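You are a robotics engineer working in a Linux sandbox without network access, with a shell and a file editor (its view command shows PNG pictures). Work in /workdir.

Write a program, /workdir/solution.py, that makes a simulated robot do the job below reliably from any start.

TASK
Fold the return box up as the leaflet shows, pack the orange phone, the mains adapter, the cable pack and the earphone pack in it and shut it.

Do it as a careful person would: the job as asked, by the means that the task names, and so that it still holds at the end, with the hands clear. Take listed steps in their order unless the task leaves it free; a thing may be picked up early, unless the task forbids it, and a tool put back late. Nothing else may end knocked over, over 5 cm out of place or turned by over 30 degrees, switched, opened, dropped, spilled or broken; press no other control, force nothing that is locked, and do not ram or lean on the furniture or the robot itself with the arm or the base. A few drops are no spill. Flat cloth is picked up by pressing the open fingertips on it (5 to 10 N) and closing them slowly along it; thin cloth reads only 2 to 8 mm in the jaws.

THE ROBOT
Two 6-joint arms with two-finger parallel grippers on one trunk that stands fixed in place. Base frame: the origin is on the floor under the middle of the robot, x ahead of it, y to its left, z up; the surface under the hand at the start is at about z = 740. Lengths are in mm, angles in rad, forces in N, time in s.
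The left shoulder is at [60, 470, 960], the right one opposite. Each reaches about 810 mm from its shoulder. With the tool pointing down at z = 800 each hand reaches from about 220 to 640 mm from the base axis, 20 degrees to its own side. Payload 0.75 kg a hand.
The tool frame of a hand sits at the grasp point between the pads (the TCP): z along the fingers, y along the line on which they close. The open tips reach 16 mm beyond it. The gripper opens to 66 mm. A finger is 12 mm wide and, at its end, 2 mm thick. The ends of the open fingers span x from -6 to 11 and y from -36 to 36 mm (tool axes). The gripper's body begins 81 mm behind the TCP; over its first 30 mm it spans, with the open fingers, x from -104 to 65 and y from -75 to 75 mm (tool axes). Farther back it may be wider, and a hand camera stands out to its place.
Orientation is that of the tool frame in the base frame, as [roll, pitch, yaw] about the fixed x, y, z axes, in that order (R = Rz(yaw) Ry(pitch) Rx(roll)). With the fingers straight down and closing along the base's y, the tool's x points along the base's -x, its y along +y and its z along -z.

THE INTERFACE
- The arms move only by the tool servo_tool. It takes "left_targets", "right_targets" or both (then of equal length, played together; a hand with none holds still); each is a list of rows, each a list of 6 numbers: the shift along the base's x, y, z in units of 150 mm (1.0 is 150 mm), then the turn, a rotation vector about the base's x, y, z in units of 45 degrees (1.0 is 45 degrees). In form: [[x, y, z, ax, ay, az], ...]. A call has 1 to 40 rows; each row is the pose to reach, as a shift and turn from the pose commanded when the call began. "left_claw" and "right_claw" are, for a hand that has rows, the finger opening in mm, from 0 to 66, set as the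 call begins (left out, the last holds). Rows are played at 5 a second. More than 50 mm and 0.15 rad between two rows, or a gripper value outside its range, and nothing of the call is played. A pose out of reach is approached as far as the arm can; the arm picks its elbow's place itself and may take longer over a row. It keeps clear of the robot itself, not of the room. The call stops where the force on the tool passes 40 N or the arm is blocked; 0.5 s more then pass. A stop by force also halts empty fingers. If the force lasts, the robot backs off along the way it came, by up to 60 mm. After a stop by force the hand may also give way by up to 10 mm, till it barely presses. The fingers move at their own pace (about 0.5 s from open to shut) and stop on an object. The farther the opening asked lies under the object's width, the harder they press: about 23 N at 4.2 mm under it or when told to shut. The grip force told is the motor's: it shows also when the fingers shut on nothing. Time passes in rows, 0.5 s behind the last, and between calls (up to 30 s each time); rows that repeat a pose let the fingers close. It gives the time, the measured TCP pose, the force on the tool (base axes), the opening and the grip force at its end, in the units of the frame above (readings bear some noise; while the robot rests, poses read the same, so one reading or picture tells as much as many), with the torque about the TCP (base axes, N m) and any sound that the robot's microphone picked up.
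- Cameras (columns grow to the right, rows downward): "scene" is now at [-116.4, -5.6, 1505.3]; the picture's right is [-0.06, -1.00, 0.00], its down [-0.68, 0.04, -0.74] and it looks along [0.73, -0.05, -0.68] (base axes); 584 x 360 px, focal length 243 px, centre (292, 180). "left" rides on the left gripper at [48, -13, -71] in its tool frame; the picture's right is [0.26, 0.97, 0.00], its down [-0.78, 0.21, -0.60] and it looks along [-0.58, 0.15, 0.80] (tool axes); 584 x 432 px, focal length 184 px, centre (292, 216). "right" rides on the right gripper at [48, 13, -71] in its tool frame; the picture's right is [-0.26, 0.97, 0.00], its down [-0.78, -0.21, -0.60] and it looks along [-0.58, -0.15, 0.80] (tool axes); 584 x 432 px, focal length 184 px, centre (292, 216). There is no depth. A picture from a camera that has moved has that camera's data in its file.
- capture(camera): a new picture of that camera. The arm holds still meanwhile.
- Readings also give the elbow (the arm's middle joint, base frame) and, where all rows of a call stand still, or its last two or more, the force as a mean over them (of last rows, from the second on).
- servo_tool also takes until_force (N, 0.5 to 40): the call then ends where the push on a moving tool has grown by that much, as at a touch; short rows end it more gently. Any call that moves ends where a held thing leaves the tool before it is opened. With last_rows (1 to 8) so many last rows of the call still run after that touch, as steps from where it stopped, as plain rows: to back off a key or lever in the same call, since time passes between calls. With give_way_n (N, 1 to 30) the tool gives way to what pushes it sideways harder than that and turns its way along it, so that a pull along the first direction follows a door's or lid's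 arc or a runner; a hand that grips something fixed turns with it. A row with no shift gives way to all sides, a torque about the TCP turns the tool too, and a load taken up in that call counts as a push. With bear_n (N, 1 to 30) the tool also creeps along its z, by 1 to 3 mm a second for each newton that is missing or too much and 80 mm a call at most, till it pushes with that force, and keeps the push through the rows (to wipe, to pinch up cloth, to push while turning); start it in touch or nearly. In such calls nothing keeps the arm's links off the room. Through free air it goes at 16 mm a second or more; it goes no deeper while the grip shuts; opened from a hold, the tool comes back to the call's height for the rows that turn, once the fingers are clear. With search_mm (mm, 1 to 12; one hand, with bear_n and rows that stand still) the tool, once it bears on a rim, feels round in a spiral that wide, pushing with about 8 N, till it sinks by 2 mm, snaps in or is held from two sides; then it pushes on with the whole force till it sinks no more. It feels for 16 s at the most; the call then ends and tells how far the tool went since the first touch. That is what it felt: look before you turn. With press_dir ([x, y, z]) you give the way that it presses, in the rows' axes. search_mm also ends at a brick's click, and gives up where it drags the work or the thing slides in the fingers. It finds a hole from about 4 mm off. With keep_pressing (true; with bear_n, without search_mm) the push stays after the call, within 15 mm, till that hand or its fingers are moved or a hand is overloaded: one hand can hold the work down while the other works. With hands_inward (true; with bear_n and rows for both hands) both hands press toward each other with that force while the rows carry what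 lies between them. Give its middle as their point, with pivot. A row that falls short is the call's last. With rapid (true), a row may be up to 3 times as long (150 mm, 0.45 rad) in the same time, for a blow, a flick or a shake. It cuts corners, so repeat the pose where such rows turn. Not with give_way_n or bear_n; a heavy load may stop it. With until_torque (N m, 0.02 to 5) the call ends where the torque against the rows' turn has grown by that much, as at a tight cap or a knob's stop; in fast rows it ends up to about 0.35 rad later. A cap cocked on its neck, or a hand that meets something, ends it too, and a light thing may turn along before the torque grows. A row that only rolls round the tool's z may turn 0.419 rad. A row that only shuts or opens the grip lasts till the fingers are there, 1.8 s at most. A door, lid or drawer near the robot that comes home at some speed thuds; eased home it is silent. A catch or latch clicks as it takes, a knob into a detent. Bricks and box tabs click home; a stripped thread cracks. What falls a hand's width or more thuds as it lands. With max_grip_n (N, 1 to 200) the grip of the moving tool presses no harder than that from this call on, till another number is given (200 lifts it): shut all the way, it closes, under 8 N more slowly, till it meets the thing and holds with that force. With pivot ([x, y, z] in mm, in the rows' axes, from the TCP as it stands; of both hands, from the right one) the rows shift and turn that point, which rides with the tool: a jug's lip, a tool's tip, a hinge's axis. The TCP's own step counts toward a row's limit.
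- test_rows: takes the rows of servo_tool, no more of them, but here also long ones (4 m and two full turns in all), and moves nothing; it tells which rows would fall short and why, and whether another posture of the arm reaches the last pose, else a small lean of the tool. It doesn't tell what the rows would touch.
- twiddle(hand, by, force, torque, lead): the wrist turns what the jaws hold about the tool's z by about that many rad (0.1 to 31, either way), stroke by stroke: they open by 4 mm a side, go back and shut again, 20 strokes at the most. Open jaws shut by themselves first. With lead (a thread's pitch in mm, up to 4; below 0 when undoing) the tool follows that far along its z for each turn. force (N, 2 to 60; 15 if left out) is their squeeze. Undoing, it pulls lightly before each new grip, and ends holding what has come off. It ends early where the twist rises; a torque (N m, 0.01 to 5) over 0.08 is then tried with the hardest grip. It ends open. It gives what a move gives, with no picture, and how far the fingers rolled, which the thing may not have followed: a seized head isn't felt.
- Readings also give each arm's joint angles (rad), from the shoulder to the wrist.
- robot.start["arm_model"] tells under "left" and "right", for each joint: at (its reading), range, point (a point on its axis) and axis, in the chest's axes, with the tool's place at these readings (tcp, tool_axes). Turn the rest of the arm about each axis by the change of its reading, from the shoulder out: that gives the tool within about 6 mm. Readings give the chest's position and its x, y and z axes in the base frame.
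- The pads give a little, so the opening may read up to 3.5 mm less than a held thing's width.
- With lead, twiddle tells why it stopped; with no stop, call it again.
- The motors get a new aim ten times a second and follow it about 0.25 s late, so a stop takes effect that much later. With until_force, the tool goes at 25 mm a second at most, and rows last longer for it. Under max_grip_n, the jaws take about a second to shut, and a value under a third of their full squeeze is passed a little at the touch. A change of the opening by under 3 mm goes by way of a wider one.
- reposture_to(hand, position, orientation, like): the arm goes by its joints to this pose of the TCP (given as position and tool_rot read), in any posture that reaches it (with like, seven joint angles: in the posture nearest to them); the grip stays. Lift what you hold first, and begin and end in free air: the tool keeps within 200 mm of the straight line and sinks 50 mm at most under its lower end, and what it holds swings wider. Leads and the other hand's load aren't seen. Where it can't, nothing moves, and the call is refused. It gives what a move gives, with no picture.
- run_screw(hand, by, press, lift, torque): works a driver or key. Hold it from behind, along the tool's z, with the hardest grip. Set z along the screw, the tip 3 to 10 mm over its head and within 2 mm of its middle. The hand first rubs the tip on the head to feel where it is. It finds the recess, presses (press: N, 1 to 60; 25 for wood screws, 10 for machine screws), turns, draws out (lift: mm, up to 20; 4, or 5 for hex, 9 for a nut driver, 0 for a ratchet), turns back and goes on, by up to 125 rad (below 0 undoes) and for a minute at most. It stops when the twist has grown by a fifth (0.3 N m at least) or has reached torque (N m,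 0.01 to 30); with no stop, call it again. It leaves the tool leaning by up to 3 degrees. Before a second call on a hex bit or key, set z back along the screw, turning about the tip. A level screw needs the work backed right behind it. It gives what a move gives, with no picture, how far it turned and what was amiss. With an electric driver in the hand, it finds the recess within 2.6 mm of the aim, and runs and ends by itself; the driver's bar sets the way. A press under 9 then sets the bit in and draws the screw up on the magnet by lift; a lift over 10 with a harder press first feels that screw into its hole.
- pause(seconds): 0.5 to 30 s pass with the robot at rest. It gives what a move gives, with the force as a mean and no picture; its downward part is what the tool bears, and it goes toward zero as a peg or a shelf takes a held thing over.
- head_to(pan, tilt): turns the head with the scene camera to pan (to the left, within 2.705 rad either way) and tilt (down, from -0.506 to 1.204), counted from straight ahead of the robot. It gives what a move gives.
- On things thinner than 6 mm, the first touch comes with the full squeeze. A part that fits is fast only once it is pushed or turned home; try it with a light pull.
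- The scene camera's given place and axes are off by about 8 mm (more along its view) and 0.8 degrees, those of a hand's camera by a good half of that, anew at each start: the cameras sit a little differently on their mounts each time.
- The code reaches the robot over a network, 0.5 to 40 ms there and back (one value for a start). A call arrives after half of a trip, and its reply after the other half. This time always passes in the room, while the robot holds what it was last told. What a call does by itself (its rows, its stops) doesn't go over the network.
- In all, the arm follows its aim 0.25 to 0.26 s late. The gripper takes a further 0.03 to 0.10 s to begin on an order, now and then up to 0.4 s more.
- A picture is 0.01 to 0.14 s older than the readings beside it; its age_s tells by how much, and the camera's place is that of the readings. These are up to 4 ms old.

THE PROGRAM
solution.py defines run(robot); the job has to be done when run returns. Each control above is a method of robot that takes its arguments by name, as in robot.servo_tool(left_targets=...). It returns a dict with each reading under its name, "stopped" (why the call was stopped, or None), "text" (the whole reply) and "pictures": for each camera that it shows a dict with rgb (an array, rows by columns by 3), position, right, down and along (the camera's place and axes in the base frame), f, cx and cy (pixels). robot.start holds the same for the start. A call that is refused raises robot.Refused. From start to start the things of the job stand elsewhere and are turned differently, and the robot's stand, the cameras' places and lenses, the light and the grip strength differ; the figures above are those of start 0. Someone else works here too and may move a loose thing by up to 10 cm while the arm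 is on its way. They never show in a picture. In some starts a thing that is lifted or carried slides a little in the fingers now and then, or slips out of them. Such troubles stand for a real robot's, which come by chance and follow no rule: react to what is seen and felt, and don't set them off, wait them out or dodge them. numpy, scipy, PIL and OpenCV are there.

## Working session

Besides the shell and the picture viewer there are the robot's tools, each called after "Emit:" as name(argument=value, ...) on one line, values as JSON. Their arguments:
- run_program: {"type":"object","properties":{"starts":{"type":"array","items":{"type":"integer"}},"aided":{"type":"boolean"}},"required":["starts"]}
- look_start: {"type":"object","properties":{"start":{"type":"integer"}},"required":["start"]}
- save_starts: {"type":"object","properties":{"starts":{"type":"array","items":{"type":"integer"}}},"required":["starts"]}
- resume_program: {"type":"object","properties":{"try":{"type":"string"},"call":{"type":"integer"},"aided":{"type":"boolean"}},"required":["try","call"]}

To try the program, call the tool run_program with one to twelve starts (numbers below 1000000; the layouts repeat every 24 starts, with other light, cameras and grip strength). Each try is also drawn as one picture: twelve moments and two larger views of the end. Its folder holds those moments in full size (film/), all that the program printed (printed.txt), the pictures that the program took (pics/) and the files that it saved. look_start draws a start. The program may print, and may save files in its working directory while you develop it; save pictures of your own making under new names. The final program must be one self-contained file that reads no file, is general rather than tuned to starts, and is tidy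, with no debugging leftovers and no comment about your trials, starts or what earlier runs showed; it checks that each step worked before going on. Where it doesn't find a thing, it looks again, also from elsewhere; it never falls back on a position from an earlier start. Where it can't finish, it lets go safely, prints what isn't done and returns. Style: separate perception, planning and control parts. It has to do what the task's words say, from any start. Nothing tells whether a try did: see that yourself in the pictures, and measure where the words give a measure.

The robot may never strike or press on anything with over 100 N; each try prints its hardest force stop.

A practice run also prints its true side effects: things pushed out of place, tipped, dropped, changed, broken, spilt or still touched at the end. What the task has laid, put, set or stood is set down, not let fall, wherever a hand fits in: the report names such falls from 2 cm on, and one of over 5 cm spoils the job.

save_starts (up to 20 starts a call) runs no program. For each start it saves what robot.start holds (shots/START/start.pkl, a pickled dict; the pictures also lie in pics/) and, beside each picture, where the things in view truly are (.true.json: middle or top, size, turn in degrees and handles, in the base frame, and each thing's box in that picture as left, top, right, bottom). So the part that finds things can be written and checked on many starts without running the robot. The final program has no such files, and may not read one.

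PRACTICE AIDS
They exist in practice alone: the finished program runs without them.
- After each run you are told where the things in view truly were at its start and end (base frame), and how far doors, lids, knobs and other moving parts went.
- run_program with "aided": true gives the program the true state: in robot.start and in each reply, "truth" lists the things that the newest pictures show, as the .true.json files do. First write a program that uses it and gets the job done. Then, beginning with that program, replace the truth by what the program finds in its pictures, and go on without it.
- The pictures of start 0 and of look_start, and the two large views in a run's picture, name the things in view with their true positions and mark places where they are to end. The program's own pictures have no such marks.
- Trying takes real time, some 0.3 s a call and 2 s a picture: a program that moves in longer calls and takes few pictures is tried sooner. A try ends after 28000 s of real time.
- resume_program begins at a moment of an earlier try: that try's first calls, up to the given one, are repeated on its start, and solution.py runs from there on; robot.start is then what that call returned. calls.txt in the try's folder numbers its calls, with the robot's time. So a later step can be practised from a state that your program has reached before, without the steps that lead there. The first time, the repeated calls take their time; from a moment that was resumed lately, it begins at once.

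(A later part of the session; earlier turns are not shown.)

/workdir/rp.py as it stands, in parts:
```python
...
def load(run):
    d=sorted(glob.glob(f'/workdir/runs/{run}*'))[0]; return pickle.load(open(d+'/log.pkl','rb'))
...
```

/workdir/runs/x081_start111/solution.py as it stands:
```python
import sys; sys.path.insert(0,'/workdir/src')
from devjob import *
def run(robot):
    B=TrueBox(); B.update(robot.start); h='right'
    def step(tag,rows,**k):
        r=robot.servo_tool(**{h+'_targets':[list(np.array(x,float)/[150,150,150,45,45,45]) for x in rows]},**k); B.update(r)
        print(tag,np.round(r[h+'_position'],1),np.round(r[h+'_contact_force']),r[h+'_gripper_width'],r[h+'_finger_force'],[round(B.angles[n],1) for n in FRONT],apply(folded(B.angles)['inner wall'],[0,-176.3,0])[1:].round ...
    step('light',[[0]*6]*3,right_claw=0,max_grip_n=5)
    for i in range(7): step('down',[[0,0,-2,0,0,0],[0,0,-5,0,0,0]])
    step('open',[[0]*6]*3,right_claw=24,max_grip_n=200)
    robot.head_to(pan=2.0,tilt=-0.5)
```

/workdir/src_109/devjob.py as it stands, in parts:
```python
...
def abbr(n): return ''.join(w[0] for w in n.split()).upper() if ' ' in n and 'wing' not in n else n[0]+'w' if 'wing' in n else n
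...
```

```bash
cd /workdir && cat > tw.py <<'EOF'
from rp import *
import glob,os
for run in sys.argv[1:]:
  for d in sorted(glob.glob(f'/workdir/runs/{run}*')):
    if not os.path.exists(d+'/log.pkl'): continue
    st,calls,looks=pickle.load(open(d+'/log.pkl','rb'))
    rows=[(n,ang) for n,name,w,r,ang,place in calls if w.endswith('roll_front')]
    if not rows: continue
    print(os.path.basename(d),rows[0][0],' '.join(f"{a['wall top']:.0f}/{a['inner wall']:.0f}" for n,a in rows[3:]))
    a=rows[0][1]; b=rows[-1][1]; m=rows[-8][1]
    print('     ',*[f"{abbr(k)} {a[k]:.0f}>{m[k]:.0f}>{b[k]:.0f}" for k in a if 'side' in k or 'front' in k])
EOF
python tw.py 106 110 111
```

```text
106_start408 348 20/4 20/4 20/4 20/4 20/4 21/4 22/4 25/5 27/6 31/8 37/10 44/12 48/12 52/12 58/12 64/12 64/15 64/18 64/24 64/26 66/26 66/27 78/28 78/32 71/46
      FW 50>92>88 NS 83>83>87 NFE 84>111>91 FS 84>83>92 FFE 86>112>103
106_start409 320 28/9 28/9 28/9 30/9 31/9 32/9 35/10 36/10 39/11 43/12 48/14 52/16 55/16 59/18 62/19 63/24 64/28 60/40 70/48 77/48 88/45 88/45 88/52 93/54 96/52
      FW 46>91>88 NS 84>85>90 NFE 85>97>90 FS 85>85>90 FFE 88>98>90
106_start410 311 34/8 35/8 35/8 37/8 38/8 41/9 42/9 44/10 46/10 49/11 54/13 59/15 60/15 64/18 67/20 69/22 68/29 66/39 89/36 90/36 90/42 90/50 92/57
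      FW 41>91>88 NS 84>86>89 NFE 85>98>90 FS 84>86>89 FFE 87>98>90
106_start411 323 29/8 29/8 29/8 31/8 31/8 34/8 36/9 39/9 44/11 48/12 52/14 54/14 58/16 62/17 66/19 71/20 70/27 81/34 92/32 93/32 95/36 97/42 97/51
      FW 47>91>88 NS 85>86>90 NFE 86>98>90 FS 85>86>90 FFE 87>98>90
106_start412 305 30/7 30/7 30/7 31/7 33/7 35/7 38/8 40/8 42/9 46/11 50/12 53/13 57/14 62/15 62/18 63/26 63/31 59/45 69/49 77/48 83/47 87/47 88/49 89/60
      FW 46>91>88 NS 84>85>89 NFE 85>98>90 FS 83>85>89 FFE 87>98>90
106_start413 297 24/6 24/6 24/6 24/6 25/6 28/7 28/7 32/8 34/9 37/10 41/12 46/13 49/14 57/15 60/16 60/20 56/33 58/34 58/36 57/40 56/44 89/44 88/52 92/59
      FW 49>92>88 NS 84>84>89 NFE 84>104>90 FS 83>84>89 FFE 85>104>90
106_start414 324 16/6 16/6 16/6 16/6 16/6 16/6 18/6 19/7 26/11 31/13 35/15 43/16 50/16 54/15 58/15 62/17 61/23 60/28 60/30 61/33 61/34 88/38 97/47 97/49
      FW 50>92>88 NS 83>84>90 NFE 85>108>90 FS 83>84>90 FFE 87>109>90
106_start415 351 30/7 30/7 30/7 32/7 34/7 36/7 36/7 39/8 42/9 46/10 51/12 57/13 59/15 58/20 59/28 60/33 56/46 64/52 72/53 79/54 79/54 82/59 84/67
      FW 46>91>88 NS 83>84>89 NFE 86>98>89 FS 83>84>89 FFE 85>98>89
106_start416 339 32/8 33/8 34/8 35/8 36/8 39/9 41/10 43/10 45/11 48/12 52/13 55/14 59/15 61/16 65/18 66/23 67/28 65/38 81/36 88/36 91/38 90/44 90/53 95/54
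      FW 42>91>88 NS 83>86>90 NFE 84>98>90 FS 85>86>90 FFE 88>98>90
106_start417 397 33/6 33/6 35/6 37/6 37/6 40/7 41/7 43/7 44/8 48/9 54/10 59/12 59/12 59/12 63/15 65/19 69/23 66/32 64/42 82/39 89/40 91/40 96/38 97/41 97/48 97/49
      FW 43>91>89 NS 84>86>90 NFE 85>97>90 FS 84>86>90 FFE 87>97>90
106_start418 304 34/7 35/7 35/7 36/7 39/7 43/8 45/8 46/9 46/9 50/10 54/11 59/12 61/13 63/15 66/17 68/21 70/24 69/34 89/33 91/33 96/32 97/34 98/38 98/47
      FW 42>91>90 NS 84>86>90 NFE 85>98>90 FS 84>86>90 FFE 87>98>90
106_start419 308 27/6 27/6 28/6 28/6 30/6 31/6 34/7 34/7 37/8 41/9 44/10 48/11 50/12 57/13 59/16 59/21 59/31 69/40 74/39 80/42 81/46 93/48 94/49 96/53
      FW 49>91>88 NS 84>84>90 NFE 86>98>90 FS 84>84>90 FFE 85>98>90
110_start372 325 17/6 17/6 17/6 17/6 18/6 18/6 19/6 20/6 22/7 28/10 31/11 37/14 43/14 49/14 60/14 63/15 63/18 62/27 62/33 60/38 84/37 91/37 90/40 90/49 90/58 92/61
      FW 50>91>88 NS 84>85>89 NFE 86>101>90 FS 85>85>89 FFE 87>102>90
111_start372 343 17/5 18/5 18/5 18/5 18/5 19/5 20/6 22/7 26/9 31/11 37/13 44/14 52/14 57/14 61/14 63/16 61/24 62/28 62/30 61/33 62/37 96/38 97/40 97/47 97/52
      FW 48>92>88 NS 84>85>90 NFE 85>106>90 FS 84>85>90 FFE 88>106>90
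```

```bash
cd /workdir && rm -f from.txt && python build.py && cp final.py solution.py && cp final.py fallback_112.py && cp -r src src_112
```

```text
2591 lines; 0 over 120
```

Emit:
run_program(starts=[380,381,382,383,384,385,386,387,388,389,396,397])

```text
start 380: the program ran to its end; ended at 1165 s after 766 calls; force stops 0; side effects: none; picture: runs/112_start380/film.png
truly, at the start (base frame, mm): return box middle [442.0, 39.0, 741.0], turned 161.0 degrees; orange phone middle [564.0, 306.0, 748.0], turned 86.0 degrees; return box inside top [441.0, 37.0, 743.0], turned 161.0 degrees; mains adapter middle [460.0, 331.0, 751.0], turned -27.0 degrees; cable pack middle [509.0, -316.0, 750.0], turned -73.0 degrees; earphone pack middle [332.0, -357.0, 749.0], turned -121.0 degrees; return box lid middle [380.0, -143.0, 741.0], turned to 0.0 degrees (shut 90.0, open 0.0); return box right lid wing middle [272.0, -110.0, 741.0], turned to 0.0 degrees (shut 90.0, open 0.0); return box lid flap middle [352.0, -227.0, 741.0], turned to 0.0 degrees (shut 90.0, open 0.0); return box back wall middle [410.0, -55.0, 741.0], turned to -0.0 degrees (shut 90.0, open 0.0); return box right back ear middle [293.0, -15.0, 741.0], turned to 0.0 degrees (shut 90.0, open 0.0); return box right front ear middle [357.0, 173.0, 741.0], turned to -0.0 degrees (shut 90.0, open 0.0); return box left lid wing middle [487.0, -182.0, 741.0], turned to 0.0 degrees (shut 90.0, open 0.0); return box wall top middle [482.0, 159.0, 741.0], turned to -0.0 degrees (shut 90.0, open 0.0); return box inner wall middle [491.0, 185.0, 741.0], turned to -0.0 degrees (shut 90.0, open 0.0); return box front wall middle [473.0, 133.0, 741.0], turned to -0.0 degrees (shut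 90.0, open 0.0)
truly, at the end (base frame, mm): return box middle [374.0, 0.0, 741.0], turned -179.0 degrees; blue plug middle [350.0, 478.0, 744.0], turned 0.0 degrees; white plug middle [260.0, 463.0, 744.0], turned 0.0 degrees; black plug middle [305.0, 675.0, 745.0], turned 0.0 degrees; return box wall top middle [373.0, 71.0, 791.0], turned to 83.9 degrees (shut 90.0, open 0.0); return box front wall middle [373.0, 75.0, 766.0], turned to 89.4 degrees (shut 90.0, open 0.0); return box back wall middle [375.0, -75.0, 766.0], turned to 87.5 degrees (shut 90.0, open 0.0); return box inner wall middle [373.0, 68.0, 767.0], turned to 95.2 degrees (shut 90.0, open 0.0); return box lid flap middle [373.0, 63.0, 770.0], turned to 87.1 degrees (shut 90.0, open 0.0)
truly, parts that move: return box lid turns from 90 (shut) to 0 (open) degrees: 0 at the start, -0.3 to 92.9 on the way, 92.6 at the end; return box right lid wing turns from 90 (shut) to 0 (open) degrees: 0 at the start, 0 to 172 on the way, 100.4 at the end; return box lid flap turns from 90 (shut) to 0 (open) degrees: 0 at the start, 0 to 127.2 on the way, 87.1 at the end; return box back wall turns from 90 (shut) to 0 (open) degrees: -0 at the start, -0.7 to 90.5 on the way, 87.5 at the end; return box right back ear turns from 90 (shut) to 0 (open) degrees: 0 at the start, -27.9 to 155.1 on the way, 89.4 at the end; return box right front ear turns from 90 (shut) to 0 (open) degrees: -0 at the start, -27.9 to 146.7 on the way, 89.6 at the end; return box left lid wing turns from 90 (shut) to 0 (open) degrees: 0 at the start, 0 to 172 on the way, 99.8 at the end; return box wall top turns from 90 (shut) to 0 (open) degrees: -0 at the start, -0 to 97.1 on the way, 83.9 at the end
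The box is folded, packed and shut.

start 381: the program ran to its end; ended at 1158 s after 757 calls; force stops 0; side effects: none; picture: runs/112_start381/film.png
truly, at the start (base frame, mm): return box middle [417.0, 4.0, 741.0], turned 179.0 degrees; orange phone middle [276.0, 238.0, 748.0], turned 0.0 degrees; return box inside top [417.0, 2.0, 743.0], turned 179.0 degrees; mains adapter middle [376.0, 264.0, 751.0], turned 45.0 degrees; cable pack middle [525.0, -358.0, 750.0], turned -6.0 degrees; earphone pack middle [333.0, -378.0, 749.0], turned 145.0 degrees; return box right lid wing middle [300.0, -189.0, 741.0], turned to 0.0 degrees (shut 90.0, open 0.0); return box lid middle [413.0, -188.0, 741.0], turned to 0.0 degrees (shut 90.0, open 0.0); return box lid flap middle [412.0, -277.0, 741.0], turned to 0.0 degrees (shut 90.0, open 0.0); return box back wall middle [415.0, -95.0, 741.0], turned to -0.0 degrees (shut 90.0, open 0.0); return box right back ear middle [292.0, -92.0, 741.0], turned to 0.0 degrees (shut 90.0, open 0.0); return box right front ear middle [295.0, 106.0, 741.0], turned to -0.0 degrees (shut 90.0, open 0.0); return box left lid wing middle [526.0, -193.0, 741.0], turned to 0.0 degrees (shut 90.0, open 0.0); return box wall top middle [419.0, 131.0, 741.0], turned to -0.0 degrees (shut 90.0, open 0.0); return box front wall middle [419.0, 103.0, 741.0], turned to -0.0 degrees (shut 90.0, open 0.0); return box inner wall middle [420.0, 158.0, 741.0], turned to -0.0 degrees (shut 90.0, open 0.0)
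truly, at the end (base frame, mm): return box middle [376.0, 7.0, 741.0], turned -178.0 degrees; blue plug middle [350.0, 428.0, 744.0], turned 0.0 degrees; white plug middle [260.0, 413.0, 744.0], turned 0.0 degrees; black plug middle [305.0, 625.0, 745.0], turned 0.0 degrees; return box wall top middle [374.0, 78.0, 791.0], turned to 82.2 degrees (shut 90.0, open 0.0); return box front wall middle [374.0, 82.0, 766.0], turned to 89.5 degrees (shut 90.0, open 0.0); return box inner wall middle [374.0, 75.0, 767.0], turned to 96.9 degrees (shut 90.0, open 0.0); return box back wall middle [378.0, -68.0, 766.0], turned to 87.5 degrees (shut 90.0, open 0.0); return box lid flap middle [374.0, 70.0, 770.0], turned to 86.9 degrees (shut 90.0, open 0.0)
truly, parts that move: return box right lid wing turns from 90 (shut) to 0 (open) degrees: 0 at the start, 0 to 172 on the way, 100.2 at the end; return box lid turns from 90 (shut) to 0 (open) degrees: 0 at the start, -0.5 to 92.8 on the way, 92.8 at the end; return box lid flap turns from 90 (shut) to 0 (open) degrees: 0 at the start, 0 to 120.7 on the way, 86.9 at the end; return box back wall turns from 90 (shut) to 0 (open) degrees: -0 at the start, -0.3 to 90.5 on the way, 87.5 at the end; return box right back ear turns from 90 (shut) to 0 (open) degrees: 0 at the start, -27.9 to 154.2 on the way, 89.4 at the end; return box right front ear turns from 90 (shut) to 0 (open) degrees: -0 at the start, -27.9 to 149.7 on the way, 89.6 at the end; return box left lid wing turns from 90 (shut) to 0 (open) degrees: 0 at the start, 0 to 172 on the way, 100 at the end; return box wall top turns from 90 (shut) to 0 (open) degrees: -0 at the start, -0 to 96.5 on the way, 82.2 at the end
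The box is folded, packed and shut.

start 382: the program ran to its end; ended at 1170 s after 748 calls; force stops 0; side effects: none; picture: runs/112_start382/film.png
truly, at the start (base frame, mm): return box middle [428.0, -48.0, 741.0], turned -150.0 degrees; orange phone middle [551.0, 345.0, 748.0], turned -51.0 degrees; return box inside top [429.0, -49.0, 743.0], turned -150.0 degrees; mains adapter middle [338.0, 221.0, 751.0], turned 114.0 degrees; cable pack middle [332.0, -282.0, 750.0], turned -179.0 degrees; earphone pack middle [309.0, -377.0, 749.0], turned -141.0 degrees; return box inner wall middle [351.0, 85.0, 741.0], turned to -0.0 degrees (shut 90.0, open 0.0); return box wall top middle [365.0, 61.0, 741.0], turned to -0.0 degrees (shut 90.0, open 0.0); return box front wall middle [379.0, 37.0, 741.0], turned to -0.0 degrees (shut 90.0, open 0.0); return box right front ear middle [271.0, -24.0, 741.0], turned to -0.0 degrees (shut 90.0, open 0.0); return box left front ear middle [485.0, 101.0, 741.0], turned to -0.0 degrees (shut 90.0, open 0.0); return box right side middle [322.0, -110.0, 741.0], turned to 0.0 degrees (shut 90.0, open 0.0); return box left side middle [535.0, 14.0, 741.0], turned to 0.0 degrees (shut 90.0, open 0.0); return box right back ear middle [371.0, -195.0, 741.0], turned to 0.0 degrees (shut 90.0, open 0.0); return box right lid wing middle [429.0, -274.0, 741.0], turned to 0.0 degrees (shut 90.0, open 0.0); return box back wall middle [478.0, -133.0, 741.0], turned to -0.0 degrees (shut 90.0, open 0.0)
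truly, at the end (base frame, mm): return box middle [377.0, 12.0, 741.0], turned -179.0 degrees; white plug middle [310.0, 463.0, 744.0], turned 0.0 degrees; blue plug middle [400.0, 478.0, 744.0], turned 0.0 degrees; black plug middle [355.0, 675.0, 745.0], turned 0.0 degrees; return box wall top middle [376.0, 83.0, 791.0], turned to 84.5 degrees (shut 90.0, open 0.0); return box front wall middle [376.0, 87.0, 766.0], turned to 89.4 degrees (shut 90.0, open 0.0); return box inner wall middle [376.0, 79.0, 767.0], turned to 94.6 degrees (shut 90.0, open 0.0); return box back wall middle [379.0, -63.0, 766.0], turned to 88.3 degrees (shut 90.0, open 0.0)
truly, parts that move: return box inner wall turns from 90 (shut) to 0 (open) degrees: -0 at the start, -0 to 103.5 on the way, 94.6 at the end; return box wall top turns from 90 (shut) to 0 (open) degrees: -0 at the start, -0 to 97.2 on the way, 84.5 at the end; return box front wall turns from 90 (shut) to 0 (open) degrees: -0 at the start, -0.1 to 91 on the way, 89.4 at the end; return box right front ear turns from 90 (shut) to 0 (open) degrees: -0 at the start, -26.3 to 147.3 on the way, 89.6 at the end; return box left front ear turns from 90 (shut) to 0 (open) degrees: -0 at the start, -25.7 to 150 on the way, 89.6 at the end; return box right side turns from 90 (shut) to 0 (open) degrees: 0 at the start, 0 to 145.8 on the way, 89.5 at the end; return box left side turns from 90 (shut) to 0 (open) degrees: 0 at the start, 0 to 145.6 on the way, 89.5 at the end; return box right back ear turns from 90 (shut) to 0 (open) degrees: 0 at the start, -26.3 to 155.2 on the way, 89.5 at the end
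The box is folded, packed and shut.

start 383: the program ran to its end; ended at 1332 s after 888 calls; force stops 0; side effects: none; picture: runs/112_start383/film.png
truly, at the start (base frame, mm): return box middle [398.0, 44.0, 741.0], turned -154.0 degrees; orange phone middle [528.0, 344.0, 748.0], turned 114.0 degrees; return box inside top [398.0, 43.0, 743.0], turned -154.0 degrees; mains adapter middle [370.0, 308.0, 751.0], turned 7.0 degrees; cable pack middle [354.0, -345.0, 750.0], turned 136.0 degrees; earphone pack middle [519.0, -359.0, 749.0], turned 80.0 degrees; return box inner wall middle [331.0, 183.0, 741.0], turned to -0.0 degrees (shut 90.0, open 0.0); return box wall top middle [343.0, 158.0, 741.0], turned to -0.0 degrees (shut 90.0, open 0.0); return box front wall middle [355.0, 133.0, 741.0], turned to -0.0 degrees (shut 90.0, open 0.0); return box right front ear middle [243.0, 81.0, 741.0], turned to -0.0 degrees (shut 90.0, open 0.0); return box right lid wing middle [380.0, -181.0, 741.0], turned to 0.0 degrees (shut 90.0, open 0.0); return box right back ear middle [329.0, -98.0, 741.0], turned to 0.0 degrees (shut 90.0, open 0.0); return box left front ear middle [466.0, 188.0, 741.0], turned to -0.0 degrees (shut 90.0, open 0.0); return box right side middle [286.0, -9.0, 741.0], turned to 0.0 degrees (shut 90.0, open 0.0); return box lid middle [481.0, -129.0, 741.0], turned to -0.0 degrees (shut 90.0, open 0.0); return box back wall middle [440.0, -45.0, 741.0], turned to -0.0 degrees (shut 90.0, open 0.0)
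truly, at the end (base frame, mm): return box middle [377.0, 7.0, 741.0], turned -178.0 degrees; white plug middle [310.0, 463.0, 744.0], turned 0.0 degrees; blue plug middle [400.0, 478.0, 744.0], turned 0.0 degrees; black plug middle [355.0, 675.0, 745.0], turned 0.0 degrees; return box wall top middle [375.0, 78.0, 791.0], turned to 81.9 degrees (shut 90.0, open 0.0); return box front wall middle [375.0, 81.0, 766.0], turned to 89.5 degrees (shut 90.0, open 0.0); return box inner wall middle [375.0, 74.0, 767.0], turned to 97.1 degrees (shut 90.0, open 0.0); return box back wall middle [380.0, -69.0, 766.0], turned to 87.5 degrees (shut 90.0, open 0.0); return box lid flap middle [375.0, 69.0, 770.0], turned to 87.0 degrees (shut 90.0, open 0.0)
truly, parts that move: return box inner wall turns from 90 (shut) to 0 (open) degrees: -0 at the start, -0 to 109.4 on the way, 97.1 at the end; return box wall top turns from 90 (shut) to 0 (open) degrees: -0 at the start, -0 to 97.9 on the way, 81.9 at the end; return box front wall turns from 90 (shut) to 0 (open) degrees: -0 at the start, -0.1 to 90.9 on the way, 89.5 at the end; return box right front ear turns from 90 (shut) to 0 (open) degrees: -0 at the start, -30.1 to 146.7 on the way, 89.6 at the end; return box right lid wing turns from 90 (shut) to 0 (open) degrees: 0 at the start, 0 to 172 on the way, 100.2 at the end; return box right back ear turns from 90 (shut) to 0 (open) degrees: 0 at the start, -30.1 to 156.6 on the way, 89.4 at the end; return box left front ear turns from 90 (shut) to 0 (open) degrees: -0 at the start, -26.9 to 151.9 on the way, 89.6 at the end; return box right side turns from 90 (shut) to 0 (open) degrees: 0 at the start, 0 to 147.4 on the way, 89.4 at the end
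Trouble while trying to fold up the far side: the far side does not lift
The box is folded, packed and shut.

start 384: the program ran to its end; ended at 1192 s after 762 calls; force stops 0; side effects: none; picture: runs/112_start384/film.png
truly, at the start (base frame, mm): return box middle [408.0, 26.0, 741.0], turned 165.0 degrees; orange phone middle [404.0, 377.0, 748.0], turned 114.0 degrees; return box inside top [408.0, 24.0, 743.0], turned 165.0 degrees; mains adapter middle [635.0, 276.0, 751.0], turned 11.0 degrees; cable pack middle [383.0, -351.0, 750.0], turned -24.0 degrees; earphone pack middle [629.0, -350.0, 749.0], turned 174.0 degrees; return box lid middle [359.0, -160.0, 741.0], turned to -0.0 degrees (shut 90.0, open 0.0); return box lid flap middle [337.0, -246.0, 741.0], turned to 0.0 degrees (shut 90.0, open 0.0); return box left lid wing middle [468.0, -192.0, 741.0], turned to 0.0 degrees (shut 90.0, open 0.0); return box right front ear middle [314.0, 154.0, 741.0], turned to -0.0 degrees (shut 90.0, open 0.0); return box inner wall middle [447.0, 175.0, 741.0], turned to -0.0 degrees (shut 90.0, open 0.0); return box wall top middle [440.0, 149.0, 741.0], turned to -0.0 degrees (shut 90.0, open 0.0); return box front wall middle [433.0, 122.0, 741.0], turned to -0.0 degrees (shut 90.0, open 0.0); return box back wall middle [383.0, -70.0, 741.0], turned to -0.0 degrees (shut 90.0, open 0.0); return box right lid wing middle [249.0, -134.0, 741.0], turned to 0.0 degrees (shut 90.0, open 0.0); return box left back ear middle [503.0, -100.0, 741.0], turned to 0.0 degrees (shut 90.0, open 0.0)
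truly, at the end (base frame, mm): return box middle [385.0, 3.0, 741.0], turned -178.0 degrees; white plug middle [310.0, 463.0, 744.0], turned 0.0 degrees; blue plug middle [400.0, 478.0, 744.0], turned 0.0 degrees; black plug middle [355.0, 675.0, 745.0], turned 0.0 degrees; return box wall top middle [382.0, 74.0, 791.0], turned to 81.1 degrees (shut 90.0, open 0.0); return box front wall middle [382.0, 77.0, 766.0], turned to 89.5 degrees (shut 90.0, open 0.0); return box back wall middle [387.0, -72.0, 766.0], turned to 87.5 degrees (shut 90.0, open 0.0); return box inner wall middle [382.0, 70.0, 767.0], turned to 97.9 degrees (shut 90.0, open 0.0); return box lid flap middle [382.0, 65.0, 769.0], turned to 86.7 degrees (shut 90.0, open 0.0)
truly, parts that move: return box lid turns from 90 (shut) to 0 (open) degrees: -0 at the start, -0.5 to 93.1 on the way, 93 at the end; return box lid flap turns from 90 (shut) to 0 (open) degrees: 0 at the start, 0 to 119.9 on the way, 86.7 at the end; return box left lid wing turns from 90 (shut) to 0 (open) degrees: 0 at the start, 0 to 172 on the way, 99.9 at the end; return box right front ear turns from 90 (shut) to 0 (open) degrees: -0 at the start, -29.9 to 148.7 on the way, 89.6 at the end; return box inner wall turns from 90 (shut) to 0 (open) degrees: -0 at the start, -0 to 109.4 on the way, 97.9 at the end; return box wall top turns from 90 (shut) to 0 (open) degrees: -0 at the start, -0 to 97.4 on the way, 81.1 at the end; return box front wall turns from 90 (shut) to 0 (open) degrees: -0 at the start, -0.1 to 90.9 on the way, 89.5 at the end; return box back wall turns from 90 (shut) to 0 (open) degrees: -0 at the start, -0.7 to 90.5 on the way, 87.5 at the end
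The box is folded, packed and shut.

start 385: the program ran to its end; ended at 1337 s after 886 calls; force stops 0; side effects: none; picture: runs/112_start385/film.png
truly, at the start (base frame, mm): return box middle [438.0, -87.0, 741.0], turned -173.0 degrees; orange phone middle [667.0, 241.0, 748.0], turned -141.0 degrees; return box inside top [438.0, -89.0, 743.0], turned -173.0 degrees; mains adapter middle [539.0, 178.0, 751.0], turned -147.0 degrees; cable pack middle [467.0, -457.0, 750.0], turned 149.0 degrees; earphone pack middle [649.0, -421.0, 749.0], turned -70.0 degrees; return box lid middle [463.0, -277.0, 741.0], turned to 0.0 degrees (shut 90.0, open 0.0); return box right lid wing middle [351.0, -295.0, 741.0], turned to 0.0 degrees (shut 90.0, open 0.0); return box lid flap middle [474.0, -366.0, 741.0], turned to 0.0 degrees (shut 90.0, open 0.0); return box back wall middle [450.0, -185.0, 741.0], turned to -0.0 degrees (shut 90.0, open 0.0); return box right back ear middle [328.0, -200.0, 741.0], turned to 0.0 degrees (shut 90.0, open 0.0); return box left lid wing middle [575.0, -266.0, 741.0], turned to 0.0 degrees (shut 90.0, open 0.0); return box inner wall middle [418.0, 66.0, 741.0], turned to -0.0 degrees (shut 90.0, open 0.0); return box right front ear middle [302.0, -4.0, 741.0], turned to -0.0 degrees (shut 90.0, open 0.0); return box wall top middle [421.0, 39.0, 741.0], turned to -0.0 degrees (shut 90.0, open 0.0); return box front wall middle [425.0, 11.0, 741.0], turned to -0.0 degrees (shut 90.0, open 0.0)
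truly, at the end (base frame, mm): return box middle [376.0, 4.0, 741.0], turned -178.0 degrees; white plug middle [310.0, 413.0, 744.0], turned 0.0 degrees; blue plug middle [400.0, 428.0, 744.0], turned 0.0 degrees; black plug middle [355.0, 625.0, 745.0], turned 0.0 degrees; return box wall top middle [374.0, 75.0, 791.0], turned to 84.5 degrees (shut 90.0, open 0.0); return box front wall middle [374.0, 78.0, 766.0], turned to 89.4 degrees (shut 90.0, open 0.0); return box back wall middle [378.0, -71.0, 766.0], turned to 87.5 degrees (shut 90.0, open 0.0); return box inner wall middle [374.0, 71.0, 767.0], turned to 94.7 degrees (shut 90.0, open 0.0); return box lid flap middle [374.0, 67.0, 769.0], turned to 86.8 degrees (shut 90.0, open 0.0)
truly, parts that move: return box lid turns from 90 (shut) to 0 (open) degrees: 0 at the start, -0.4 to 92.9 on the way, 92.9 at the end; return box right lid wing turns from 90 (shut) to 0 (open) degrees: 0 at the start, 0 to 172 on the way, 100.1 at the end; return box lid flap turns from 90 (shut) to 0 (open) degrees: 0 at the start, 0 to 121.3 on the way, 86.8 at the end; return box back wall turns from 90 (shut) to 0 (open) degrees: -0 at the start, -0.7 to 90.5 on the way, 87.5 at the end; return box right back ear turns from 90 (shut) to 0 (open) degrees: 0 at the start, -27.9 to 155.4 on the way, 89.4 at the end; return box left lid wing turns from 90 (shut) to 0 (open) degrees: 0 at the start, 0 to 172 on the way, 99.9 at the end; return box inner wall turns from 90 (shut) to 0 (open) degrees: -0 at the start, -0 to 109.4 on the way, 94.7 at the end; return box right front ear turns from 90 (shut) to 0 (open) degrees: -0 at the start, -27.9 to 146.5 on the way, 89.6 at the end
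Trouble while trying to fold up the far side: the far side does not lift
The box is folded, packed and shut.

start 386: the program ran to its end; ended at 1214 s after 797 calls; force stops 0; side effects: none; picture: runs/112_start386/film.png
truly, at the start (base frame, mm): return box middle [424.0, -20.0, 741.0], turned 157.0 degrees; orange phone middle [545.0, 337.0, 748.0], turned 39.0 degrees; return box inside top [424.0, -21.0, 743.0], turned 157.0 degrees; mains adapter middle [375.0, 270.0, 751.0], turned 134.0 degrees; cable pack middle [552.0, -274.0, 750.0], turned -57.0 degrees; earphone pack middle [559.0, -388.0, 749.0], turned 101.0 degrees; return box lid middle [350.0, -197.0, 741.0], turned to 0.0 degrees (shut 90.0, open 0.0); return box lid flap middle [316.0, -279.0, 741.0], turned to 0.0 degrees (shut 90.0, open 0.0); return box back wall middle [386.0, -111.0, 741.0], turned to -0.0 degrees (shut 90.0, open 0.0); return box left lid wing middle [454.0, -244.0, 741.0], turned to 0.0 degrees (shut 90.0, open 0.0); return box right lid wing middle [245.0, -157.0, 741.0], turned to 0.0 degrees (shut 90.0, open 0.0); return box left back ear middle [501.0, -158.0, 741.0], turned to 0.0 degrees (shut 90.0, open 0.0); return box right back ear middle [273.0, -63.0, 741.0], turned to 0.0 degrees (shut 90.0, open 0.0); return box left side middle [539.0, -67.0, 741.0], turned to 0.0 degrees (shut 90.0, open 0.0); return box right side middle [310.0, 28.0, 741.0], turned to 0.0 degrees (shut 90.0, open 0.0); return box right front ear middle [349.0, 120.0, 741.0], turned to -0.0 degrees (shut 90.0, open 0.0)
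truly, at the end (base frame, mm): return box middle [376.0, 4.0, 741.0], turned -180.0 degrees; white plug middle [310.0, 463.0, 744.0], turned 0.0 degrees; blue plug middle [400.0, 478.0, 744.0], turned 0.0 degrees; black plug middle [355.0, 675.0, 745.0], turned 0.0 degrees; return box wall top middle [375.0, 75.0, 791.0], turned to 83.3 degrees (shut 90.0, open 0.0); return box front wall middle [375.0, 78.0, 766.0], turned to 89.4 degrees (shut 90.0, open 0.0); return box inner wall middle [375.0, 71.0, 767.0], turned to 95.8 degrees (shut 90.0, open 0.0); return box lid flap middle [375.0, 66.0, 769.0], turned to 86.7 degrees (shut 90.0, open 0.0); return box back wall middle [376.0, -71.0, 766.0], turned to 87.5 degrees (shut 90.0, open 0.0)
truly, parts that move: return box lid turns from 90 (shut) to 0 (open) degrees: 0 at the start, -0.5 to 93 on the way, 93 at the end; return box lid flap turns from 90 (shut) to 0 (open) degrees: 0 at the start, 0 to 116.7 on the way, 86.7 at the end; return box back wall turns from 90 (shut) to 0 (open) degrees: -0 at the start, -0.8 to 90.5 on the way, 87.5 at the end; return box left lid wing turns from 90 (shut) to 0 (open) degrees: 0 at the start, 0 to 172 on the way, 100.5 at the end; return box right lid wing turns from 90 (shut) to 0 (open) degrees: 0 at the start, 0 to 172 on the way, 100.6 at the end; return box left back ear turns from 90 (shut) to 0 (open) degrees: 0 at the start, -27.6 to 156 on the way, 89.4 at the end; return box right back ear turns from 90 (shut) to 0 (open) degrees: 0 at the start, -27.9 to 156.5 on the way, 89.4 at the end; return box left side turns from 90 (shut) to 0 (open) degrees: 0 at the start, 0 to 146.3 on the way, 89.4 at the end
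The box is folded, packed and shut.

start 387: the program ran to its end; ended at 1157 s after 743 calls; force stops 0; side effects: none; picture: runs/112_start387/film.png
truly, at the start (base frame, mm): return box middle [344.0, -84.0, 741.0], turned -160.0 degrees; orange phone middle [356.0, 212.0, 748.0], turned -154.0 degrees; return box inside top [345.0, -86.0, 743.0], turned -160.0 degrees; mains adapter middle [561.0, 155.0, 751.0], turned -75.0 degrees; cable pack middle [587.0, -398.0, 750.0], turned 88.0 degrees; earphone pack middle [478.0, -459.0, 749.0], turned -9.0 degrees; return box wall top middle [302.0, 35.0, 741.0], turned to -0.0 degrees (shut 90.0, open 0.0); return box inner wall middle [293.0, 61.0, 741.0], turned to -0.0 degrees (shut 90.0, open 0.0); return box front wall middle [311.0, 9.0, 741.0], turned to -0.0 degrees (shut 90.0, open 0.0); return box left front ear middle [427.0, 52.0, 741.0], turned to -0.0 degrees (shut 90.0, open 0.0); return box left side middle [461.0, -42.0, 741.0], turned to 0.0 degrees (shut 90.0, open 0.0); return box back wall middle [378.0, -177.0, 741.0], turned to -0.0 degrees (shut 90.0, open 0.0); return box lid middle [409.0, -265.0, 741.0], turned to -0.0 degrees (shut 90.0, open 0.0); return box right lid wing middle [303.0, -306.0, 741.0], turned to 0.0 degrees (shut 90.0, open 0.0); return box right back ear middle [261.0, -218.0, 741.0], turned to 0.0 degrees (shut 90.0, open 0.0); return box right side middle [228.0, -125.0, 741.0], turned to 0.0 degrees (shut 90.0, open 0.0)
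truly, at the end (base frame, mm): return box middle [366.0, 1.0, 741.0], turned -180.0 degrees; blue plug middle [350.0, 378.0, 744.0], turned 0.0 degrees; white plug middle [260.0, 363.0, 744.0], turned 0.0 degrees; black plug middle [305.0, 575.0, 745.0], turned 0.0 degrees; return box wall top middle [365.0, 72.0, 791.0], turned to 81.3 degrees (shut 90.0, open 0.0); return box front wall middle [365.0, 75.0, 766.0], turned to 89.5 degrees (shut 90.0, open 0.0); return box inner wall middle [365.0, 68.0, 767.0], turned to 97.8 degrees (shut 90.0, open 0.0); return box back wall middle [366.0, -74.0, 766.0], turned to 87.5 degrees (shut 90.0, open 0.0); return box lid flap middle [365.0, 64.0, 771.0], turned to 87.4 degrees (shut 90.0, open 0.0)
truly, parts that move: return box wall top turns from 90 (shut) to 0 (open) degrees: -0 at the start, -0 to 97.4 on the way, 81.3 at the end; return box inner wall turns from 90 (shut) to 0 (open) degrees: -0 at the start, -0 to 109.3 on the way, 97.8 at the end; return box front wall turns from 90 (shut) to 0 (open) degrees: -0 at the start, -0.1 to 91.3 on the way, 89.5 at the end; return box left front ear turns from 90 (shut) to 0 (open) degrees: -0 at the start, -24.9 to 146.7 on the way, 89.6 at the end; return box left side turns from 90 (shut) to 0 (open) degrees: 0 at the start, 0 to 145.3 on the way, 89.5 at the end; return box back wall turns from 90 (shut) to 0 (open) degrees: -0 at the start, -0.6 to 90.5 on the way, 87.5 at the end; return box lid turns from 90 (shut) to 0 (open) degrees: -0 at the start, -0.5 to 92.3 on the way, 92.3 at the end; return box right lid wing turns from 90 (shut) to 0 (open) degrees: 0 at the start, 0 to 172 on the way, 99.9 at the end
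Trouble while trying to make room for the blank: the mains adapter is not where it was
The box is folded, packed and shut.

start 388: the program ran to its end; ended at 833 s after 583 calls; force stops 1, the hardest at 40 N; side effects: none; picture: runs/112_start388/film.png
truly, at the start (base frame, mm): return box middle [424.0, -19.0, 741.0], turned 152.0 degrees; orange phone middle [578.0, 271.0, 748.0], turned -153.0 degrees; return box inside top [423.0, -21.0, 743.0], turned 152.0 degrees; mains adapter middle [377.0, 377.0, 751.0], turned 133.0 degrees; cable pack middle [654.0, -306.0, 750.0], turned -124.0 degrees; earphone pack middle [296.0, -370.0, 749.0], turned 92.0 degrees; return box left lid wing middle [432.0, -245.0, 741.0], turned to 0.0 degrees (shut 90.0, open 0.0); return box right front ear middle [362.0, 127.0, 741.0], turned to -0.0 degrees (shut 90.0, open 0.0); return box left back ear middle [487.0, -164.0, 741.0], turned to 0.0 degrees (shut 90.0, open 0.0); return box lid middle [333.0, -189.0, 741.0], turned to -0.0 degrees (shut 90.0, open 0.0); return box back wall middle [377.0, -107.0, 741.0], turned to -0.0 degrees (shut 90.0, open 0.0); return box lid flap middle [291.0, -267.0, 741.0], turned to 0.0 degrees (shut 90.0, open 0.0); return box inner wall middle [497.0, 116.0, 741.0], turned to -0.0 degrees (shut 90.0, open 0.0); return box wall top middle [484.0, 92.0, 741.0], turned to -0.0 degrees (shut 90.0, open 0.0); return box front wall middle [471.0, 68.0, 741.0], turned to -0.0 degrees (shut 90.0, open 0.0); return box right side middle [315.0, 39.0, 741.0], turned to 0.0 degrees (shut 90.0, open 0.0)
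truly, at the end (base frame, mm): return box middle [424.0, -15.0, 741.0], turned 176.0 degrees; orange phone middle [578.0, 271.0, 748.0], turned -153.0 degrees; return box inside top [424.0, -16.0, 743.0], turned 176.0 degrees; mains adapter middle [377.0, 377.0, 751.0], turned 133.0 degrees; cable pack middle [654.0, -306.0, 750.0], turned -124.0 degrees; earphone pack middle [296.0, -370.0, 749.0], turned 92.0 degrees; white plug middle [310.0, 463.0, 744.0], turned 0.0 degrees; blue plug middle [400.0, 478.0, 744.0], turned 0.0 degrees; return box lid flap middle [405.0, -295.0, 742.0], turned to 0.2 degrees (shut 90.0, open 0.0); return box right lid wing middle [298.0, -202.0, 742.0], turned to 0.1 degrees (shut 90.0, open 0.0); return box lid middle [411.0, -207.0, 741.0], turned to -0.0 degrees (shut 90.0, open 0.0); black plug middle [355.0, 675.0, 745.0], turned 0.0 degrees; return box left lid wing middle [523.0, -217.0, 742.0], turned to 0.1 degrees (shut 90.0, open 0.0); return box wall top middle [431.0, 90.0, 783.0], turned to 29.9 degrees (shut 90.0, open 0.0); return box back wall middle [417.0, -113.0, 741.0], turned to 0.0 degrees (shut 90.0, open 0.0); return box right back ear middle [345.0, -80.0, 769.0], turned to 89.5 degrees (shut 90.0, open 0.0)
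truly, parts that move: return box left lid wing turns from 90 (shut) to 0 (open) degrees: 0 at the start, 0 to 0.2 on the way, 0.1 at the end; return box right front ear turns from 90 (shut) to 0 (open) degrees: -0 at the start, -24.7 to 147.3 on the way, 84.7 at the end; return box left back ear turns from 90 (shut) to 0 (open) degrees: 0 at the start, -24.3 to 155.5 on the way, 89.2 at the end; return box lid turns from 90 (shut) to 0 (open) degrees: -0 at the start, -0.3 to 0.1 on the way, -0 at the end; return box back wall turns from 90 (shut) to 0 (open) degrees: -0 at the start, -0.6 to 2.3 on the way, 0 at the end; return box lid flap turns from 90 (shut) to 0 (open) degrees: 0 at the start, 0 to 0.3 on the way, 0.2 at the end; return box inner wall turns from 90 (shut) to 0 (open) degrees: -0 at the start, -0 to 121.8 on the way, 71.9 at the end; return box wall top turns from 90 (shut) to 0 (open) degrees: -0 at the start, -0 to 67 on the way, 29.9 at the end
Trouble while trying to lock the front wall: stopped in row 1 (left hand): the force on the tool passed its limit at 40 N (the readings are from after the stop); the commanded pose is now the measured one
Trouble while trying to lock the front wall: the inner wall does not come in
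Stopped: could not lock the front wall. Not done: fold front, crease lid, raise back, pack, shut.

start 389: the program ran to its end; ended at 1139 s after 731 calls; force stops 0; side effects: none; picture: runs/112_start389/film.png
truly, at the start (base frame, mm): return box middle [401.0, -59.0, 741.0], turned 153.0 degrees; orange phone middle [586.0, 188.0, 748.0], turned 176.0 degrees; return box inside top [400.0, -60.0, 743.0], turned 153.0 degrees; mains adapter middle [451.0, 285.0, 751.0], turned -139.0 degrees; cable pack middle [618.0, -329.0, 750.0], turned 174.0 degrees; earphone pack middle [430.0, -397.0, 749.0], turned 14.0 degrees; return box right front ear middle [336.0, 86.0, 741.0], turned to -0.0 degrees (shut 90.0, open 0.0); return box right side middle [290.0, -3.0, 741.0], turned to 0.0 degrees (shut 90.0, open 0.0); return box wall top middle [458.0, 54.0, 741.0], turned to -0.0 degrees (shut 90.0, open 0.0); return box inner wall middle [470.0, 79.0, 741.0], turned to -0.0 degrees (shut 90.0, open 0.0); return box front wall middle [445.0, 29.0, 741.0], turned to -0.0 degrees (shut 90.0, open 0.0); return box left lid wing middle [413.0, -284.0, 741.0], turned to 0.0 degrees (shut 90.0, open 0.0); return box right back ear middle [246.0, -90.0, 741.0], turned to 0.0 degrees (shut 90.0, open 0.0); return box lid middle [313.0, -230.0, 741.0], turned to -0.0 degrees (shut 90.0, open 0.0); return box left back ear middle [466.0, -202.0, 741.0], turned to 0.0 degrees (shut 90.0, open 0.0); return box lid flap middle [273.0, -309.0, 741.0], turned to 0.0 degrees (shut 90.0, open 0.0)
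truly, at the end (base frame, mm): return box middle [375.0, 2.0, 741.0], turned -179.0 degrees; white plug middle [310.0, 463.0, 744.0], turned 0.0 degrees; blue plug middle [400.0, 478.0, 744.0], turned 0.0 degrees; black plug middle [355.0, 675.0, 745.0], turned 0.0 degrees; return box wall top middle [375.0, 73.0, 791.0], turned to 82.0 degrees (shut 90.0, open 0.0); return box front wall middle [375.0, 76.0, 766.0], turned to 89.5 degrees (shut 90.0, open 0.0); return box back wall middle [376.0, -73.0, 766.0], turned to 87.5 degrees (shut 90.0, open 0.0); return box inner wall middle [375.0, 69.0, 767.0], turned to 97.1 degrees (shut 90.0, open 0.0)
truly, parts that move: return box right front ear turns from 90 (shut) to 0 (open) degrees: -0 at the start, -28.2 to 148.7 on the way, 89.6 at the end; return box right side turns from 90 (shut) to 0 (open) degrees: 0 at the start, 0 to 147 on the way, 89.6 at the end; return box wall top turns from 90 (shut) to 0 (open) degrees: -0 at the start, -0 to 96.6 on the way, 82 at the end; return box inner wall turns from 90 (shut) to 0 (open) degrees: -0 at the start, -0 to 109.4 on the way, 97.1 at the end; return box front wall turns from 90 (shut) to 0 (open) degrees: -0 at the start, -0.1 to 91 on the way, 89.5 at the end; return box left lid wing turns from 90 (shut) to 0 (open) degrees: 0 at the start, 0 to 172 on the way, 100 at the end; return box right back ear turns from 90 (shut) to 0 (open) degrees: 0 at the start, -28.2 to 155.7 on the way, 89.4 at the end; return box lid turns from 90 (shut) to 0 (open) degrees: -0 at the start, -0.6 to 93.7 on the way, 93.4 at the end
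Trouble while trying to make room for the blank: stopped in row 5 (left hand): the held thing left the tool; the commanded pose is now the measured one
The box is folded, packed and shut.

start 396: the program ran to its end; ended at 1271 s after 812 calls; force stops 0; side effects: none; picture: runs/112_start396/film.png
truly, at the start (base frame, mm): return box middle [412.0, 15.0, 741.0], turned 176.0 degrees; orange phone middle [540.0, 376.0, 748.0], turned 36.0 degrees; return box inside top [412.0, 14.0, 743.0], turned 176.0 degrees; mains adapter middle [314.0, 347.0, 751.0], turned -36.0 degrees; cable pack middle [347.0, -368.0, 750.0], turned 95.0 degrees; earphone pack middle [602.0, -343.0, 749.0], turned -130.0 degrees; return box right front ear middle [296.0, 124.0, 741.0], turned to -0.0 degrees (shut 90.0, open 0.0); return box wall top middle [421.0, 142.0, 741.0], turned to -0.0 degrees (shut 90.0, open 0.0); return box front wall middle [419.0, 114.0, 741.0], turned to -0.0 degrees (shut 90.0, open 0.0); return box inner wall middle [423.0, 169.0, 741.0], turned to -0.0 degrees (shut 90.0, open 0.0); return box right side middle [288.0, 25.0, 741.0], turned to 0.0 degrees (shut 90.0, open 0.0); return box right back ear middle [281.0, -73.0, 741.0], turned to 0.0 degrees (shut 90.0, open 0.0); return box right lid wing middle [284.0, -171.0, 741.0], turned to 0.0 degrees (shut 90.0, open 0.0); return box back wall middle [404.0, -83.0, 741.0], turned to -0.0 degrees (shut 90.0, open 0.0); return box lid middle [397.0, -176.0, 741.0], turned to 0.0 degrees (shut 90.0, open 0.0); return box left front ear middle [542.0, 106.0, 741.0], turned to -0.0 degrees (shut 90.0, open 0.0)
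truly, at the end (base frame, mm): return box middle [374.0, 22.0, 741.0], turned -178.0 degrees; white plug middle [310.0, 463.0, 744.0], turned 0.0 degrees; blue plug middle [400.0, 478.0, 744.0], turned 0.0 degrees; black plug middle [355.0, 675.0, 745.0], turned 0.0 degrees; return box wall top middle [372.0, 93.0, 791.0], turned to 83.1 degrees (shut 90.0, open 0.0); return box front wall middle [372.0, 96.0, 766.0], turned to 89.4 degrees (shut 90.0, open 0.0); return box inner wall middle [372.0, 89.0, 767.0], turned to 96.0 degrees (shut 90.0, open 0.0); return box lid flap middle [372.0, 84.0, 771.0], turned to 87.3 degrees (shut 90.0, open 0.0); return box back wall middle [377.0, -54.0, 766.0], turned to 87.5 degrees (shut 90.0, open 0.0)
truly, parts that move: return box right front ear turns from 90 (shut) to 0 (open) degrees: -0 at the start, -25.8 to 148.4 on the way, 89.6 at the end; return box wall top turns from 90 (shut) to 0 (open) degrees: -0 at the start, -0 to 97 on the way, 83.1 at the end; return box front wall turns from 90 (shut) to 0 (open) degrees: -0 at the start, -0.1 to 91 on the way, 89.4 at the end; return box inner wall turns from 90 (shut) to 0 (open) degrees: -0 at the start, -0 to 109.2 on the way, 96 at the end; return box right side turns from 90 (shut) to 0 (open) degrees: 0 at the start, 0 to 145.6 on the way, 89.4 at the end; return box right back ear turns from 90 (shut) to 0 (open) degrees: 0 at the start, -25.8 to 152.7 on the way, 89.4 at the end; return box right lid wing turns from 90 (shut) to 0 (open) degrees: 0 at the start, 0 to 170.9 on the way, 98.7 at the end; return box back wall turns from 90 (shut) to 0 (open) degrees: -0 at the start, -0.6 to 90.5 on the way, 87.5 at the end
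The box is folded, packed and shut.

start 397: the program ran to its end; ended at 1165 s after 746 calls; force stops 0; side effects: none; picture: runs/112_start397/film.png
truly, at the start (base frame, mm): return box middle [395.0, 4.0, 741.0], turned 150.0 degrees; orange phone middle [442.0, 344.0, 748.0], turned -173.0 degrees; return box inside top [394.0, 3.0, 743.0], turned 150.0 degrees; mains adapter middle [311.0, 338.0, 751.0], turned -124.0 degrees; cable pack middle [646.0, -347.0, 750.0], turned -104.0 degrees; earphone pack middle [334.0, -354.0, 749.0], turned -83.0 degrees; return box right front ear middle [339.0, 153.0, 741.0], turned to -0.0 degrees (shut 90.0, open 0.0); return box inner wall middle [473.0, 137.0, 741.0], turned to -0.0 degrees (shut 90.0, open 0.0); return box wall top middle [459.0, 113.0, 741.0], turned to -0.0 degrees (shut 90.0, open 0.0); return box front wall middle [445.0, 89.0, 741.0], turned to -0.0 degrees (shut 90.0, open 0.0); return box right side middle [288.0, 67.0, 741.0], turned to 0.0 degrees (shut 90.0, open 0.0); return box lid middle [298.0, -162.0, 741.0], turned to -0.0 degrees (shut 90.0, open 0.0); return box back wall middle [345.0, -81.0, 741.0], turned to -0.0 degrees (shut 90.0, open 0.0); return box left lid wing middle [394.0, -222.0, 741.0], turned to 0.0 degrees (shut 90.0, open 0.0); return box left back ear middle [452.0, -143.0, 741.0], turned to 0.0 degrees (shut 90.0, open 0.0); return box lid flap middle [253.0, -239.0, 741.0], turned to 0.0 degrees (shut 90.0, open 0.0)
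truly, at the end (base frame, mm): return box middle [384.0, 2.0, 741.0], turned -179.0 degrees; white plug middle [310.0, 463.0, 744.0], turned 0.0 degrees; blue plug middle [400.0, 478.0, 744.0], turned 0.0 degrees; black plug middle [355.0, 675.0, 745.0], turned 0.0 degrees; return box wall top middle [382.0, 73.0, 791.0], turned to 83.0 degrees (shut 90.0, open 0.0); return box front wall middle [382.0, 77.0, 766.0], turned to 89.5 degrees (shut 90.0, open 0.0); return box inner wall middle [382.0, 70.0, 767.0], turned to 96.1 degrees (shut 90.0, open 0.0); return box back wall middle [386.0, -73.0, 766.0], turned to 87.5 degrees (shut 90.0, open 0.0); return box lid flap middle [382.0, 65.0, 769.0], turned to 86.5 degrees (shut 90.0, open 0.0)
truly, parts that move: return box right front ear turns from 90 (shut) to 0 (open) degrees: -0 at the start, -28.1 to 147.8 on the way, 89.6 at the end; return box inner wall turns from 90 (shut) to 0 (open) degrees: -0 at the start, -0 to 104.1 on the way, 96.1 at the end; return box wall top turns from 90 (shut) to 0 (open) degrees: -0 at the start, -0 to 96.9 on the way, 83 at the end; return box front wall turns from 90 (shut) to 0 (open) degrees: -0 at the start, -0.1 to 91 on the way, 89.5 at the end; return box right side turns from 90 (shut) to 0 (open) degrees: 0 at the start, 0 to 146.9 on the way, 89.5 at the end; return box lid turns from 90 (shut) to 0 (open) degrees: -0 at the start, -0.5 to 93.2 on the way, 93.2 at the end; return box back wall turns from 90 (shut) to 0 (open) degrees: -0 at the start, -0.9 to 90.5 on the way, 87.5 at the end; return box left lid wing turns from 90 (shut) to 0 (open) degrees: 0 at the start, 0 to 172 on the way, 100 at the end
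The box is folded, packed and shut.
```

```bash
cd /workdir && ls runs/112_start388 runs/112_start388/pics | tr '\n' ' '; echo; grep -n capture runs/112_start388/calls.txt | awk '{print $1,$2,$3,$4,$5}' | tail -32 | cut -c1-80; sed -n '330,334p' runs/112_start388/calls.txt | cut -c1-400
```

```text
runs/112_start388: calls.txt film film.png pics printed.txt solution.py  runs/112_start388/pics: 000_left.json 000_left.png 000_right.json 000_right.png 000_scene.json 000_scene.png 003_scene.json 003_scene.png 005_left.json 005_left.png 008_left.json 008_left.png 010_left.json 010_left.png 013_left.json 013_left.png 015_left.json 015_left.png 019_right.json 019_right.png 022_right.json 022_right.png 024_right.json 024_right.png 027_right.json 027_right.png 029_right.json 029_right.png 033_scene.json 033_scene.png 037_left.json 037_left.png 053_scene.json 053_scene.png 068_left.json 068_left.png 090_left.json 090_left.png 100_left.json 100_left.png 106_scene.json 106_scene.png 122_right.json 122_right.png 142_right.json 142_right.png 150_right.json 150_right.png 156_scene.json 156_scene.png 172_right.json 172_right.png 187_right.json 187_right.png 190_right.json 190_right.png 204_right.json 204_right.png 210_scene.json 210_scene.png 225_left.json 225_left.png 238_left.json 238_left.png 241_left.json 241_left.png 254_left.json 254_left.png 260_left.json 260_left.png 267_left.json 267_left.png 272_scene.json 272_scene.png 275_left.json 275_left.png 288_scene.json 288_scene.png 300_left.json 300_left.png 319_left.json 319_left.png 344_left.json 344_left.png 418_scene.json 418_scene.png 430_left.json 430_left.png 502_scene.json 502_scene.png 515_left.json 515_left.png 546_scene.json 546_scene.png 559_left.json 559_left.png 628_scene.json 628_scene.png 
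55:55 85.0 s capture 
74:74 108.7 s capture 
81:81 128.0 s capture 
86:86 137.5 s capture 
100:100 156.0 s capture 
118:118 178.1 s capture 
125:125 197.8 s capture 
130:130 206.9 s capture 
145:145 226.1 s capture 
158:158 245.0 s capture 
161:161 248.5 s capture 
174:174 267.4 s capture 
179:179 276.3 s capture 
193:193 295.0 s capture 
205:205 312.9 s capture 
208:208 316.9 s capture 
220:220 335.0 s capture 
226:226 345.2 s capture 
232:232 355.2 s capture 
237:237 363.7 s capture 
240:240 369.5 s capture 
252:252 384.3 s capture 
264:264 400.4 s capture 
282:282 423.3 s capture 
305:305 452.4 s capture 
376:376 546.6 s capture 
388:388 565.5 s capture 
457:457 663.3 s capture 
470:470 682.7 s capture 
500:500 718.0 s capture 
513:513 738.1 s capture 
580:580 825.8 s capture 
330 475.6 s servo_tool
331 476.8 s servo_tool
332 477.6 s servo_tool
333 478.3 s servo_tool
334 479.0 s servo_tool
```

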